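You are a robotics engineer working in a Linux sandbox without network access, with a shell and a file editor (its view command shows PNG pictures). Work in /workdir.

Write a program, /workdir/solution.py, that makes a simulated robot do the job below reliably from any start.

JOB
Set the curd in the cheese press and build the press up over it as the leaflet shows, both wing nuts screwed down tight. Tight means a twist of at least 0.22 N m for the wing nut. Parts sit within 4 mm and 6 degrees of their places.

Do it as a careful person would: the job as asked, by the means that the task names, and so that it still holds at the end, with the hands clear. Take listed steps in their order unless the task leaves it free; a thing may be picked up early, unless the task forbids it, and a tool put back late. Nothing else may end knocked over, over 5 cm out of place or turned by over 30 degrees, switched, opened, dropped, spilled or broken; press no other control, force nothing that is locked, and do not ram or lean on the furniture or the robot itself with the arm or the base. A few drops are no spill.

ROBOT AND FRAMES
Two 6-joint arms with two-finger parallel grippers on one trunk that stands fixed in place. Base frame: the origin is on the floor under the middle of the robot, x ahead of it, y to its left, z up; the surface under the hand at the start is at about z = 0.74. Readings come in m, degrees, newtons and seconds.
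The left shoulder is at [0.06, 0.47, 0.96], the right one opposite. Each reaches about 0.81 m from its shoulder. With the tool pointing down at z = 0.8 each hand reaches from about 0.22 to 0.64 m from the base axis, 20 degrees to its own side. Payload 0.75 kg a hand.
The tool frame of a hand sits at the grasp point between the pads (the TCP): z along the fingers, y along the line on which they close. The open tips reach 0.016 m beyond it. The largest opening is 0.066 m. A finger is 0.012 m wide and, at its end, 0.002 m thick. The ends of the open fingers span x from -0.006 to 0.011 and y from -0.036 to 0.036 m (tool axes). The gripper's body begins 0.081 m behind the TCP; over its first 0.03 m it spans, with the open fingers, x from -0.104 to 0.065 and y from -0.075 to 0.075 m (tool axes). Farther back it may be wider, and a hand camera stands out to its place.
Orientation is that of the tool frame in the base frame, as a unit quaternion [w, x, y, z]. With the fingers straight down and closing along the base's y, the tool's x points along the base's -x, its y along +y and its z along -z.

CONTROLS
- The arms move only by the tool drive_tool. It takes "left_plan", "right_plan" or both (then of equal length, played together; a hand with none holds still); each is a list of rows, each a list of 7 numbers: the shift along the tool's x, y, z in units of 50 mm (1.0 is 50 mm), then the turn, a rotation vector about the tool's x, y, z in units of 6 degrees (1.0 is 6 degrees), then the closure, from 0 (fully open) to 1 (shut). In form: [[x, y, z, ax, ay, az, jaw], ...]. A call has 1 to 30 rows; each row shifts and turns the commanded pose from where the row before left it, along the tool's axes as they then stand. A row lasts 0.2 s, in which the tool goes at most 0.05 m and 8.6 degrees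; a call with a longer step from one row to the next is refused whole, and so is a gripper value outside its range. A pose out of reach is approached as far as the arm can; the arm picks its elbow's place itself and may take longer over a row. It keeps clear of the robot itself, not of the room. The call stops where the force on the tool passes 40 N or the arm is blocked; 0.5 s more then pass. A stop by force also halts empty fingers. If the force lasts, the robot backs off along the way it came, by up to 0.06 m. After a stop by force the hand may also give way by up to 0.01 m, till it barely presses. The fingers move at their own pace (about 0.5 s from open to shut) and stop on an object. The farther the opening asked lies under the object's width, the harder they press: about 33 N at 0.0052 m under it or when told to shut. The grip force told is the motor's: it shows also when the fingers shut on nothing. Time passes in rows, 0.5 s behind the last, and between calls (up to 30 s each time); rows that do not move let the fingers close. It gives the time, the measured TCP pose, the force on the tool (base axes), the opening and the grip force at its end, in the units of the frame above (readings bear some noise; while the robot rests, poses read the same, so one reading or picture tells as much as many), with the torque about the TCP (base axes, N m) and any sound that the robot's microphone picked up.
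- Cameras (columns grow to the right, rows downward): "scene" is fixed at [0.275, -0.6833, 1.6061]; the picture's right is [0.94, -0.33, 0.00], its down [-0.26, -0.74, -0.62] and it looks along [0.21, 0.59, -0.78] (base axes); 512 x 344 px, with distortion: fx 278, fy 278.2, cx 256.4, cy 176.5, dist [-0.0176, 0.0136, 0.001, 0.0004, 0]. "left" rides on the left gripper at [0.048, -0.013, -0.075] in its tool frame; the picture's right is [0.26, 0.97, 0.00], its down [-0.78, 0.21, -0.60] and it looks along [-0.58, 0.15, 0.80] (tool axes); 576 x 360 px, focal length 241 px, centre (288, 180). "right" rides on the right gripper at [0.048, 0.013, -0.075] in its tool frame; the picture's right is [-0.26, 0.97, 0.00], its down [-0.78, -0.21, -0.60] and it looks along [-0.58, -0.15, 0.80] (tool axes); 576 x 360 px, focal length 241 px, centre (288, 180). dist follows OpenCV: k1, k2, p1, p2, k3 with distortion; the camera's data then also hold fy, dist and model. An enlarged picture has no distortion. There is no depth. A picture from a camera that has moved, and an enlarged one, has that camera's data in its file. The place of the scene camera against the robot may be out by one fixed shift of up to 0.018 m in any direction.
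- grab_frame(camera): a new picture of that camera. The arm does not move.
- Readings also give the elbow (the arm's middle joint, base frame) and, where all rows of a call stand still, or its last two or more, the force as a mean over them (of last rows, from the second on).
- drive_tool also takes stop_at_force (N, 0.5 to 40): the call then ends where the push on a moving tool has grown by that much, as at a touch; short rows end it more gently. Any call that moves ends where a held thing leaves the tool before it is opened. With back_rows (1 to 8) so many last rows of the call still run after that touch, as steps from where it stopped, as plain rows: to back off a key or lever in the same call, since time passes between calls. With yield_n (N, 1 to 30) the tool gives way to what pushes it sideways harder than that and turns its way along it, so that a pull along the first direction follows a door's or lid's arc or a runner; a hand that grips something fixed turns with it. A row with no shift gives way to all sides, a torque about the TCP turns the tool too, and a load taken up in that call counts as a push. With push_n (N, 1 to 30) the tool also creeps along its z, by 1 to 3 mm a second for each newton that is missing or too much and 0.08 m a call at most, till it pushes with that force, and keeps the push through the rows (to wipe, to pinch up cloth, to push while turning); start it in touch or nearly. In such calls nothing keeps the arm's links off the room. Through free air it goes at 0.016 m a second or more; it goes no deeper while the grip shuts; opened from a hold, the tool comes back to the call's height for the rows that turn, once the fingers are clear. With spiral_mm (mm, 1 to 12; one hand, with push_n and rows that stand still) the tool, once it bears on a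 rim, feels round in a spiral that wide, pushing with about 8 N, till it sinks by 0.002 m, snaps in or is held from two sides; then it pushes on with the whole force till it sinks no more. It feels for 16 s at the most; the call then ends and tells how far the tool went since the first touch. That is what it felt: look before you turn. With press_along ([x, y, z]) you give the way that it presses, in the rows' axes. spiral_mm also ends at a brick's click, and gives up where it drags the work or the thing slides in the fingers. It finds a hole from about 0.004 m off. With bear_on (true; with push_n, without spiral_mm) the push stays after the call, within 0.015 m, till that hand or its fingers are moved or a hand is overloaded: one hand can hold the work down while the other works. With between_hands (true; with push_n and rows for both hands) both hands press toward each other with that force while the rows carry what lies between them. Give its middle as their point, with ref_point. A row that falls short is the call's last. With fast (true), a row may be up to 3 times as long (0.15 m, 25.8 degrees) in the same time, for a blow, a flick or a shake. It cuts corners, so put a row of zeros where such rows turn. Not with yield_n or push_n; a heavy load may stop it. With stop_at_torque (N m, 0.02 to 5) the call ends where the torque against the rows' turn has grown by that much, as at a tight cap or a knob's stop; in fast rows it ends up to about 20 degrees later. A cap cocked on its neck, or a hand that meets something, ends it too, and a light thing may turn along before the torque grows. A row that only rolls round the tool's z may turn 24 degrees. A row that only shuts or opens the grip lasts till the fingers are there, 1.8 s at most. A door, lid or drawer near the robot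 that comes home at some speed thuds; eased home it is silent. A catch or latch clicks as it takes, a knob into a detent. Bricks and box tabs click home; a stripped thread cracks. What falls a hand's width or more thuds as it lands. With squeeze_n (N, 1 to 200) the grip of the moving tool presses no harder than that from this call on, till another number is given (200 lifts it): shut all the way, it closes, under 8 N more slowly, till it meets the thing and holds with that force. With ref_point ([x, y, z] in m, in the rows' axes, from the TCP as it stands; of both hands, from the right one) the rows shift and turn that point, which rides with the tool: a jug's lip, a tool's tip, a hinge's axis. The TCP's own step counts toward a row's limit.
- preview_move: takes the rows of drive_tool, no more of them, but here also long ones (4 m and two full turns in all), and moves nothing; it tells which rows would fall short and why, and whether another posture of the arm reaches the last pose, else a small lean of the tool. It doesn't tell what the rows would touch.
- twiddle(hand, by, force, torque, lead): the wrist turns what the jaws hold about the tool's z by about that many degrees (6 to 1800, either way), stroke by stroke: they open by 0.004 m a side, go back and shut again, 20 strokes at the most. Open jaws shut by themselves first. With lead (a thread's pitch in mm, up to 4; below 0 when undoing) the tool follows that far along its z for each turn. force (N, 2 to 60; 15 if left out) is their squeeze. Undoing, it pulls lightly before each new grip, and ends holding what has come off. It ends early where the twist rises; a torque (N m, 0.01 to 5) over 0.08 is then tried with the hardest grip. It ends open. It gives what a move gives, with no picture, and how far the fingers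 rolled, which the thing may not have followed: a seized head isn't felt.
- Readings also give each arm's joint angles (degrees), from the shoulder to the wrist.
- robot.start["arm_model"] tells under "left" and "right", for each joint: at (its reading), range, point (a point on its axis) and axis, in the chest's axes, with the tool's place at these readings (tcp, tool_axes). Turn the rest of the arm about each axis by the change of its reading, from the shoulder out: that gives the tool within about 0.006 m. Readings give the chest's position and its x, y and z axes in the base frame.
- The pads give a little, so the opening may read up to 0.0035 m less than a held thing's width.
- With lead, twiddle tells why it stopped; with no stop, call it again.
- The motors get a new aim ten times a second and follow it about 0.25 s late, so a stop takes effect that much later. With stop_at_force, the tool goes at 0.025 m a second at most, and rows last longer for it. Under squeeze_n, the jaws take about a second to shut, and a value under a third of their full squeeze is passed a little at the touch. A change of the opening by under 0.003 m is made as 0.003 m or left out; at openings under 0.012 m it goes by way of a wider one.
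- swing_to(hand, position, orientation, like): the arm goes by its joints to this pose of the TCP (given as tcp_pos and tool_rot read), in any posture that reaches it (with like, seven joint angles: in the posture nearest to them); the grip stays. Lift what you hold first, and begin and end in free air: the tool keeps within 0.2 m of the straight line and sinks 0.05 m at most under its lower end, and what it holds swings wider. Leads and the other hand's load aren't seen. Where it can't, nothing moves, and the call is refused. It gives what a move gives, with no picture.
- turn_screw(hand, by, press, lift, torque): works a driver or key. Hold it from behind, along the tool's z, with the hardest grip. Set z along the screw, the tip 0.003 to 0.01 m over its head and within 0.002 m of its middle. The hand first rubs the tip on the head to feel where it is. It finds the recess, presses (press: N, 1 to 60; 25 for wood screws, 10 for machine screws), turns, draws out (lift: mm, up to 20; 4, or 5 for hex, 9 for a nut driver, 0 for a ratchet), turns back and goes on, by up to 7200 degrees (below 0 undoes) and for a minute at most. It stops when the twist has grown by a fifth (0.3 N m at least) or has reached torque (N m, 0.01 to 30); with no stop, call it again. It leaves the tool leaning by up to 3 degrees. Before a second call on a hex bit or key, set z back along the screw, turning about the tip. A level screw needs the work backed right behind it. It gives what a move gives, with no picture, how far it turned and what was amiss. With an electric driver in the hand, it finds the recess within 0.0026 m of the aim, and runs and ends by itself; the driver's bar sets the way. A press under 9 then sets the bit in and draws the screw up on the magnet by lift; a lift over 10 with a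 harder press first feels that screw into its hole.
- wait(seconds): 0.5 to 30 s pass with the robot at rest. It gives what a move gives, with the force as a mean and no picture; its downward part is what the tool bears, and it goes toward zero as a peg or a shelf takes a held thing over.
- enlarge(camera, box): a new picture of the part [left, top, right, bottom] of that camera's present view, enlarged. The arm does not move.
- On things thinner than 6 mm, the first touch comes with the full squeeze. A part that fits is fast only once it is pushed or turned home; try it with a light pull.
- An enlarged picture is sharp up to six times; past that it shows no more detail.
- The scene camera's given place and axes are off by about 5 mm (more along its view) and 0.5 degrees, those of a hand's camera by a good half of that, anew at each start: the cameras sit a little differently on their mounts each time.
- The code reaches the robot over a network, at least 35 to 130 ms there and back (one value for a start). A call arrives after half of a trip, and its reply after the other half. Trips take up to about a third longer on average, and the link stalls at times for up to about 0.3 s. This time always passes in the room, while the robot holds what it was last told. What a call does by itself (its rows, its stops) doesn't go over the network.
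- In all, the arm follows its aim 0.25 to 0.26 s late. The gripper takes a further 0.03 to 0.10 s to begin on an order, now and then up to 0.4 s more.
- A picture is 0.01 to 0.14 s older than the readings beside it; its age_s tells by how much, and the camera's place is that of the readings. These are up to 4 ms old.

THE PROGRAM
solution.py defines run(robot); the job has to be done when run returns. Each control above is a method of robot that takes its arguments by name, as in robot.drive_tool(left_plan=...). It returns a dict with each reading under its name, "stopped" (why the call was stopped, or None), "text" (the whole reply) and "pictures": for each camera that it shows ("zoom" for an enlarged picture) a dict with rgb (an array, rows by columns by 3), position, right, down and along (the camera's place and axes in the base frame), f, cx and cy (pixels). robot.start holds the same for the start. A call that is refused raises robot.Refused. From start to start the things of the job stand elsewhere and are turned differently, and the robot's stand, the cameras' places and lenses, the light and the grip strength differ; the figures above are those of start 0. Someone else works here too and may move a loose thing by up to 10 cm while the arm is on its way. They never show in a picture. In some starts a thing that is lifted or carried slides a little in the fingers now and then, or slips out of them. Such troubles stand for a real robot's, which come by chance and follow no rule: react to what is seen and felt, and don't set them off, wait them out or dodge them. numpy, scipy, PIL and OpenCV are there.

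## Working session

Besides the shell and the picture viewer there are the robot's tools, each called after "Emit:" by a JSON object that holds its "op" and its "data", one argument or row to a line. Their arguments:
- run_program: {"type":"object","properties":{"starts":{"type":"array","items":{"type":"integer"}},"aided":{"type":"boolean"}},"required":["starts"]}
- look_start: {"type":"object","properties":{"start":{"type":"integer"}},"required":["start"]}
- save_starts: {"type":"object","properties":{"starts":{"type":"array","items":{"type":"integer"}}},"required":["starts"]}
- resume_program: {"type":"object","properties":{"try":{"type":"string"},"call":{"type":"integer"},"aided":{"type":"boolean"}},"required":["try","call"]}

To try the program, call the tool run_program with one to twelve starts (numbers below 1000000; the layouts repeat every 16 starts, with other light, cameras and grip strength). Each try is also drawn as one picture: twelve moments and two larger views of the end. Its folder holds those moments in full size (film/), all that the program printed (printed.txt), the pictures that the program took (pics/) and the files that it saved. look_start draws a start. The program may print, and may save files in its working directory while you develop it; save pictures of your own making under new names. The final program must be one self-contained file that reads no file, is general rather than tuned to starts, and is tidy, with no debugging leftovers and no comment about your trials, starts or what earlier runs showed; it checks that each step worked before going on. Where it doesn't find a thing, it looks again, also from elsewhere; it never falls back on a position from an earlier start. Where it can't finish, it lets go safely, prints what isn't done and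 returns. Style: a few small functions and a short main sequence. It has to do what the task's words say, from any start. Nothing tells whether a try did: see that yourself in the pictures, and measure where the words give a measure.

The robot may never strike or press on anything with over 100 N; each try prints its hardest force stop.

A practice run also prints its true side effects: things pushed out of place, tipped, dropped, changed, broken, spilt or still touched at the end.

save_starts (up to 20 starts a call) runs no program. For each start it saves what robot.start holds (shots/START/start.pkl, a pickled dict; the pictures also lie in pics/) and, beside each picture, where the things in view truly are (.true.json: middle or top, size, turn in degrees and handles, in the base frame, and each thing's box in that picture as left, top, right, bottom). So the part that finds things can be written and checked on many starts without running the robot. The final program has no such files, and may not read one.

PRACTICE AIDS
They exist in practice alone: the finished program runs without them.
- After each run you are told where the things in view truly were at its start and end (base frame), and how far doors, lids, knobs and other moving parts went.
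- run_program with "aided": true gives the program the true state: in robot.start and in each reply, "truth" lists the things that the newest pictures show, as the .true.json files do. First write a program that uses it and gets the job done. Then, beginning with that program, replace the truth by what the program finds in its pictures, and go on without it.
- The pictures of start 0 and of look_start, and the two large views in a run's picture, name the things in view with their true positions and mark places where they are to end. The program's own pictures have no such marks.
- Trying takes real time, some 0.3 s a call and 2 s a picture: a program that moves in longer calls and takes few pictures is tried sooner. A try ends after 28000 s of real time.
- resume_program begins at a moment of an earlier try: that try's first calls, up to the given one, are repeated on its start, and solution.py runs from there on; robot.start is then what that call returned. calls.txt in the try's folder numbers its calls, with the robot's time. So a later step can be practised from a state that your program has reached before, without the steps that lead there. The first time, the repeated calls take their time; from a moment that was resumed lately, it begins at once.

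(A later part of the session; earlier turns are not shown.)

View /workdir/pics/m.png

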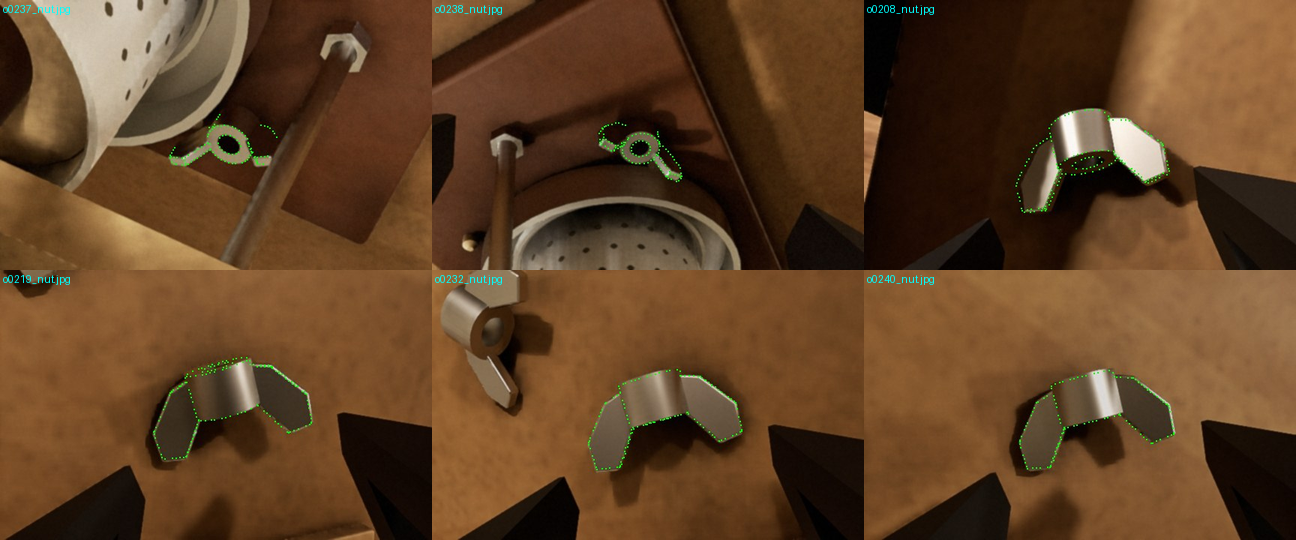

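```bash
cd /workdir; ls; wc -l src/*.py
```

```text
pics
runs
shots
solution.py
src
src_old24
src_old26
src_old31
src_old34
src_old35
src_old42
src_old43
src_old44
start0
tools
   178 src/a_geom.py
   168 src/b_view.py
   133 src/c_parts.py
   134 src/c_scan.py
    38 src/d_kin.py
   132 src/e_arm.py
    50 src/f_cal.py
   188 src/g_plan.py
   219 src/h_move.py
   203 src/h_survey.py
   227 src/i_fit.py
   101 src/j_nuts.py
   127 src/k_pull.py
    96 src/z_main.py
  1994 total
```

```bash
cd /workdir; cat src/z_main.py; cat src/g_plan.py
```

```text
# ---------------------------------------------------------------- the job

def put_aside(bench, arm):
    """Frees a hand: what it holds goes onto the table, and it withdraws."""
    if arm.load:
        thing = arm.load[0]
        raise_hand(arm, lift_for(thing, bench.things))
        for pose in (pose for lean in (None, 30, 55) for pose in resting_places(thing.kind, without(bench.things, thing), lean)):
            if len(tools_for(bench, arm, thing, pose, NEARLY, LIFT, present_grip(arm))):
                set_down(bench, arm, pose)
                thing.lost = not examine(bench, thing)
                return
        raise Trouble(f"there is no room to put the {thing.kind} down")
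    if length(place_of(arm.rest - arm.pose)) > 0.03:
        raise_hand(arm, max(min(TABLE + TALLEST + 0.05 - place_of(arm.pose)[2], 0.1), 0))


def withdraw(bench):
    for arm in bench.arms:
        put_aside(bench, arm)
    for arm in bench.arms:
        park(bench, arm)


def recover(bench):
    """Frees the hands, measures the press again and looks for the parts that have gone astray, nearby first."""
    for arm in bench.arms:
        put_aside(bench, arm)
    places = [place_of(thing.pose) for thing in bench.things if thing.lost and not thing.fitted]
    spots = [np.r_[place[:2], TABLE] for place in places]
    bench.things = [thing for thing in bench.things if thing.fitted or not thing.lost]
    bench.keep_above(PARTS_HEIGHT)
    if not examine(bench, bench.base):
        raise Trouble("the base is not where it was")
    for board in bench.all("board"):
        if any(length(place - middle_of(board)) < 0.2 for place in places):
            examine(bench, board)
    step = STEPS[min(sum(thing.fitted for thing in bench.things), len(STEPS)) - 1]
    hunches = [Thing(step.kind, at_height(bench, step, height)) for height in sorted({step.foot, max(min(step.entry, LEDGE), step.foot)})
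               if any(length(place - place_of(at_height(bench, step, step.entry))) < 0.12 for place in places)]
    nearby = [tile for tile in TILES if any(length(tile - spot) < 0.2 for spot in spots)]
    survey(bench, 2 * spots + places, nearby, TILES, TILES, hunches=hunches)


def persist(bench, action, *arguments, remedy=recover):
    """Does something, and after each mishap tries the remedy and begins again."""
    for attempt in range(ATTEMPTS):
        try:
            if attempt:
                remedy(bench)
            return action(bench, *arguments)
        except Trouble:
            if attempt == ATTEMPTS - 1:
                raise


def get_bearings(bench):
    """Finds the tall things and measures the arms against the press's base."""
    bench.keep_above(TALLEST)
    withdraw(bench)
    find_tall_things(bench)
    bench.keep_above(PARTS_HEIGHT)
    for arm in bench.arms:
        arm.sightings = []
    for arm in bench.arms:
        measure_arm(bench, arm)
    measure_leaflet(bench)


def take_stock(bench):
    persist(bench, get_bearings, remedy=withdraw)
    persist(bench, survey, TILES, TILES)


def run(robot):
    bench, doing = Bench(robot), "finding the parts"
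    try:
        take_stock(bench)
        for step in STEPS:
            doing = f"fitting a {step.kind}"
            persist(bench, fit_part, step)
            persist(bench, bring_within_reach)
        doing = "screwing the nuts down"
        for nut in bench.all("nut"):
            persist(bench, run_down, nut)
        persist(bench, tighten, bench.all("nut"))
    except (Trouble, robot.Refused) as trouble:
        print(f"Not done from {doing} on: {trouble}.")
    for arm in bench.arms:
        try:
            put_aside(bench, arm)
            park(bench, arm)
        except (Trouble, robot.Refused) as trouble:
            print(f"The {arm.side} hand could not withdraw: {trouble}.")


# ---------------------------------------------------------------- the scene, and ways through it

TABLE_END, BACK, LIFT, REGRIP = 0.635, 0.05, 0.035, 3
# How far back from a pose the hand needs room. As the arm is soft, its fingertips may come to rest on what a part lies on.
APPROACH, EXACTLY, NEARLY = (0.003, BACK / 2, BACK), (0,), (0.006,)


def arm_balls(arm, angles, openings, load=None):
    """For some postures: middles and radii of balls that fill the hand, the forearm and the hand's load."""
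    balls, poses = hand_balls(arm.side), links(arm.shoulder, angles)
    if load:
        points = apply(load[1], skin_points(load[0].kind))
        balls = np.r_[balls, np.c_[points, np.zeros((len(points), 2))]]
    hand = balls[:, :3] + np.reshape(openings, (-1, 1, 1)) * balls[:, 4:] * Y
    hand = hand @ np.swapaxes(poses[5][:, :3, :3], 1, 2) + poses[5][:, None, :3, 3]
    forearm = poses[2][:, None, :3, 3] - np.linspace(0, FOREARM, 7)[:, None] * poses[2][:, None, :3, 2]
    return np.concatenate([hand, forearm], 1), np.r_[balls[:, 3], [38 * MM] * 7]


def gaps(middles, radii, things):
    """For each set of balls, the least distance to the things and the table's ends (0.05 m at most)."""
    gap = np.minimum(TABLE_END - abs(middles[..., 1]) - radii, 0.05)
    for thing in things:
        local = apply(inverse(thing.pose), middles)
        low, high = bounds(thing.solids)
        near = ((local > low - 0.09) & (local < high + 0.09)).all(-1)
        for solid in thing.solids if near.any() else ():
            gap[near] = np.minimum(gap[near], solid.distance(local[near]) - np.broadcast_to(radii + thing.margin, gap.shape)[near])
    return gap.min(-1)


def strain(angles):
    """How awkward postures are: 0 for easy ones, infinite for those that will not do."""
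    _, shoulder, elbow, roll, pitch, spin = np.moveaxis(angles, -1, 0)
    room = np.stack([shoulder + 60, 79 - shoulder, elbow - 14, 155 - elbow, 110 - abs(roll), pitch - 12, 122 - pitch,
                     168 - abs(spin)], -1)
    cost = (np.maximum(1 - room / 15, 0) ** 2).sum(-1) + np.maximum(1.5 - elbow / 28, 0) ** 2 + (abs(roll) + abs(spin) / 3) / 300
    return np.where(room.min(-1) > 0, cost, np.inf)


def room(arm, angles, things):
    """For some postures: how far the arm and its load keep from the things and the arm's floor."""
    middles, radii = arm_balls(arm, angles, arm.opening, arm.load)
    things = [STAND, *without(things, arm.load and arm.load[0])]
    return np.minimum(gaps(middles, radii, things), (middles[..., 2] - radii).min(-1) - arm.floor)


def route(arm, goal, things, margin):
    """Corners (joint angles) of a way to the goal that keeps the margin wherever its ends allow, or None."""
    def clear(start, end):
        path = in_steps(arm.shoulder, [start, end], 0.012)
        away = length(links(arm.shoulder, path)[-1][:, None, :3, 3] - ends[:, :3, 3])
        return (room(arm, path, things) > np.minimum((room_at_ends - 3 * MM + 0.15 * away).min(1), margin)).all()

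    ends = links(arm.shoulder, np.array([arm.angles, goal]))[-1]
    room_at_ends = room(arm, np.array([arm.angles, goal]), things)
    shifts = [*np.outer(np.arange(0.04, 0.33, 0.04), Z), *CHANCE.uniform((-0.15, -0.15, 0), (0.1, 0.15, 0.35), (40, 3))]
    stops = angles_for(arm.shoulder, np.array([arm.rest, *(shift(*by) @ end for end in ends for by in shifts)]))
    stops[:, 2] = np.maximum(stops[:, 2], 16)
    stops = np.r_[stops, (stops[0] + stops[1::3]) / 2]
    stops = np.r_[[arm.angles, goal], stops[np.isfinite(strain(stops)) & (room(arm, stops, things) > margin)]]
    costs, checked = length((stops[:, None] - stops) * [1, 1, 0.7, 0.3, 0.3, 0.1]) + 5, set()
    for _ in range(250):
        before, way = csgraph.dijkstra(costs, indices=0, return_predecessors=True)[1], [1]
        while way[0] > 0:
            way.insert(0, before[way[0]])
        if way[0] < 0:
            break
        blocked = next((leg for leg in zip(way, way[1:]) if leg not in checked and not clear(*stops[list(leg)])), None)
        if blocked is None:
            return stops[way[1:]]
        checked.update(itertools.takewhile(lambda leg: leg != blocked, zip(way, way[1:])))
        costs[blocked] = np.inf
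    return None


# ---------------------------------------------------------------- grips

# The tool's pose in a part's frame, the part's width between the fingers, the opening to come with, and a drawback.
Grip = collections.namedtuple("Grip", "pose width opening drawback")


def leaning(point, depth, width, most, drawback=0.0, frame=np.eye(4), easiest=0):
    """Grips that shut along the frame's y on a point that lies depth behind the tips (mm), at leans up to the most."""
    return [Grip(shift(*np.array(point) * MM) @ frame @ turn(Y, 180 + lean) @ shift(-3.7 * MM, 0, (depth - 16) * MM),
                 width * MM, (width + (8 if width == 41 else 12)) * MM, drawback + ((lean - easiest) / 45) ** 2)
            for lean in range(-most, most + 1, 10)]


GRIPS = {"dish": [grip for y in (-68.2, 68.2) for grip in leaning((0, y, 16), 8, 3.7, 60)],
         "hoop": [grip for y in (-47, 47) for grip in leaning((0, y, 65), 9, 4, 70)],
         "follower": leaning((0, 0, 22), 6, 20, 60),
         "block": leaning((0, 0, 35), 9, 43, 70),
         "bar": [grip for x in (-50, -25, 0, 25, 50) for skew in (0, -10, 10)
                 for grip in leaning((x, 0, 10.5), 6, 34, 10 if skew else 50, abs(x) / 50 + abs(skew) / 5, turn(X, skew))],
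         "spring": leaning((0, 0, 28), 7, 18, 90, easiest=20),
         "washer": [*leaning((0, 0, 1.5), 4, 26, 50), *leaning((0, 0, 1.5), 1.5, 26, 30, 1.5)],
         "nut": [*leaning((0, 0, 15.5), 4, 41, 140), *leaning((0, 0, 15.5), 1.5, 41, 140, 2),
                 *(grip for spin in (90, -90) for skew in (0, -25, 25)
                   for grip in leaning((5.5, 0, 5.5), 3.5, 11, 50, 2 + abs(skew) / 10, turn(X, skew) @ turn(Y, 90) @ turn(Z, spin)))]}
# For flat parts that have fallen on their narrow sides.
SIDE_GRIPS = {"bar": leaning((0, 8, 9), 6, 18, 40, frame=turn(X, -90)), "dish": leaning((0, 66, 12), 6, 24, 0, frame=turn(X, -90))}
SPRING_FLIP = shift(0, 0, 40 * MM) @ turn(X, 180)


def look_alikes(kind, pose):
    """The poses in which a part fills the same space. On its way down a rod, a nut may be turned any way."""
    fixed = kind == "bar" or kind == "nut" and pose[2, 3] < TABLE + 0.19
    spins = [turn(Z, angle) for angle in range(0, 360, 180 if fixed else 15)]
    flips = [np.eye(4)] + [SPRING_FLIP] * (kind == "spring")
    return np.array([pose @ flip @ spin for flip in flips for spin in spins])


def tool_costs(arm, tools, openings, backs, rise, things):
    """How awkward tool poses are, if the hand needs room at some distances back along its axis, and to go up by rise."""
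    angles = angles_for(arm.shoulder, np.array([*(tools @ shift(0, 0, -back) for back in backs),
                                                *(shift(0, 0, rise * part) @ tools for part in (0.5, 1))]))
    costs = strain(angles).max(0) + np.where((np.ptp(angles, axis=0).max(-1) < 70) & (abs(tools[..., 2, 1]) < 0.6), 0, np.inf)
    fit = np.isfinite(costs)
    if fit.any():
        middles, radii = arm_balls(arm, angles[:, fit].reshape(-1, 6), np.tile(np.broadcast_to(openings, fit.shape)[fit], len(angles)))
        gap = gaps(middles, radii, [STAND, *things]).reshape(len(angles), -1).min(0)
        above = (middles[..., 2] - radii).min(-1)[:len(gap)] - TABLE
        costs[fit] += np.where((gap > 0.5 * MM) & (above > -1.5 * MM), 2 * np.exp(-abs(gap) / (5 * MM)), np.inf)
        costs[fit] += np.maximum(1 - above / MM, 0) + 5 * tools[fit][:, 2, 1] ** 2
    return costs


def holding_costs(arm, kind, pose, backs, rise, things, grips):
    """For each grip and each way to hold a part with it at the pose: how awkward that is, and the tool's pose."""
    tools = look_alikes(kind, pose) @ np.array([grip.pose for grip in grips])[:, None]
    costs = tool_costs(arm, tools, [[grip.opening] for grip in grips], backs, rise, things)
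    if kind == "washer" and 0.012 < pose[2, 3] - TABLE < 0.02:  # Shut across its corners, the fingers would pinch the holder.
        board = next(thing for thing in things if thing.kind == "board")
        across = abs((tools[..., :3, 1] @ board.pose[:3, :2]).prod(-1))
        costs += np.where(across < 0.37, 3 * across, np.inf)
    return costs, tools


def resting_places(kind, things, lean=None):
    """Poses on free spots of the table, where a part can be gripped anew: as it lies still, or else at the lean."""
    spots = np.array(list(itertools.product(np.arange(0.24, 0.58, 0.02), np.arange(-0.5, 0.51, 0.02), [TABLE])))
    stances = [turn(Z, yaw) for yaw in range(0, 180, 30 if kind in ("bar", "nut") else 180)]
    stances += [resting(kind, yaw, lean or 90, 90 * (kind in SIDE_GRIPS)) for yaw in range(0, 360, 45) if lean or kind in ("nut", "spring")]
    places, outline = [], np.r_[outer_points(kind)[::1 + len(outer_points(kind)) // 40], [0 * Z]]
    for stance in stances:
        points = spots[:, None] + apply(stance, outline)
        free = spots[(gaps(points, 0, things) > 25 * MM) & (points[..., 0].min(1) > 0.22)]
        for home in [(0.3, 0), (0.36, -0.3), (0.36, 0.3), (0.3, 0), (0.3, 0), (0.5, -0.45)] * (1 if len(stances) > 1 else 3):
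            if len(free):
                places.append(shift(*free[length(free[:, :2] - home).argmin()]) @ stance)
                free = free[length(free[:, :2] - places[-1][:2, 3]) > 0.06]
    return places


def lift_for(thing, things):
    """How far a part has to go straight up to be free of the press."""
    rises, press = np.arange(LIFT, 0.2, 0.01), [other for other in without(things, thing) if other.fitted]
    return rises[np.argmax(gaps(apply(thing.pose, skin_points(thing.kind)) + rises[:, None, None] * Z, 0, press) > 0.015)]


def costs_at(arms, kind, pose, backs, rise, things, grips=None):
    """For each arm and grip: how awkward it is to hold a part at the pose."""
    return np.concatenate([holding_costs(arm, kind, pose, backs, rise, things, grips or GRIPS[kind])[0].min(1) for arm in arms])


def next_move(arms, thing, goal, rise, things, tries=0):
    """The first of the easiest moves that bring a part to the goal: the arm, its grip and the stopover, if there is one.
    The more tries there have been, the more the choice is left to chance."""
    kind, grips, others = thing.kind, GRIPS[thing.kind], without(things, thing)
    out_of_sight = [max(10 * np.sign(arm.shoulder[1]) * grip.pose[1, 3], 0) for arm in arms for grip in grips]
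    drawbacks = np.tile([grip.drawback for grip in grips], len(arms)) + out_of_sight + CHANCE.uniform(0, tries / 3, len(out_of_sight))
    askew = np.tile([np.inf if abs(grip.pose[2, 1]) > 0.01 else 0 for grip in grips], len(arms))
    first = costs_at(arms, kind, thing.pose, APPROACH, lift_for(thing, things), things)
    places, costs = [goal], [2.5 * costs_at(arms, kind, goal, EXACTLY, rise, others) + askew]
    if (first + drawbacks + costs[0]).min() > REGRIP + 2:
        places += resting_places(kind, others)
        costs += [costs_at(arms, kind, pose, APPROACH, LIFT, others) for pose in places[1:]]
    costs, to_go = np.array(costs), np.r_[0, np.full(len(places) - 1, np.inf)]
    for _ in range(3):
        to_go[1:] = (costs[1:] + drawbacks + (costs + to_go[:, None]).min(0)).min(1) + REGRIP + tries / 2
    totals = first + drawbacks + costs + to_go[:, None]
    if not np.isfinite(totals.min()):
        return None
    place, choice = np.unravel_index(totals.argmin(), totals.shape)
    return arms[choice // len(grips)], grips[choice % len(grips)], places[place] if place else None
```

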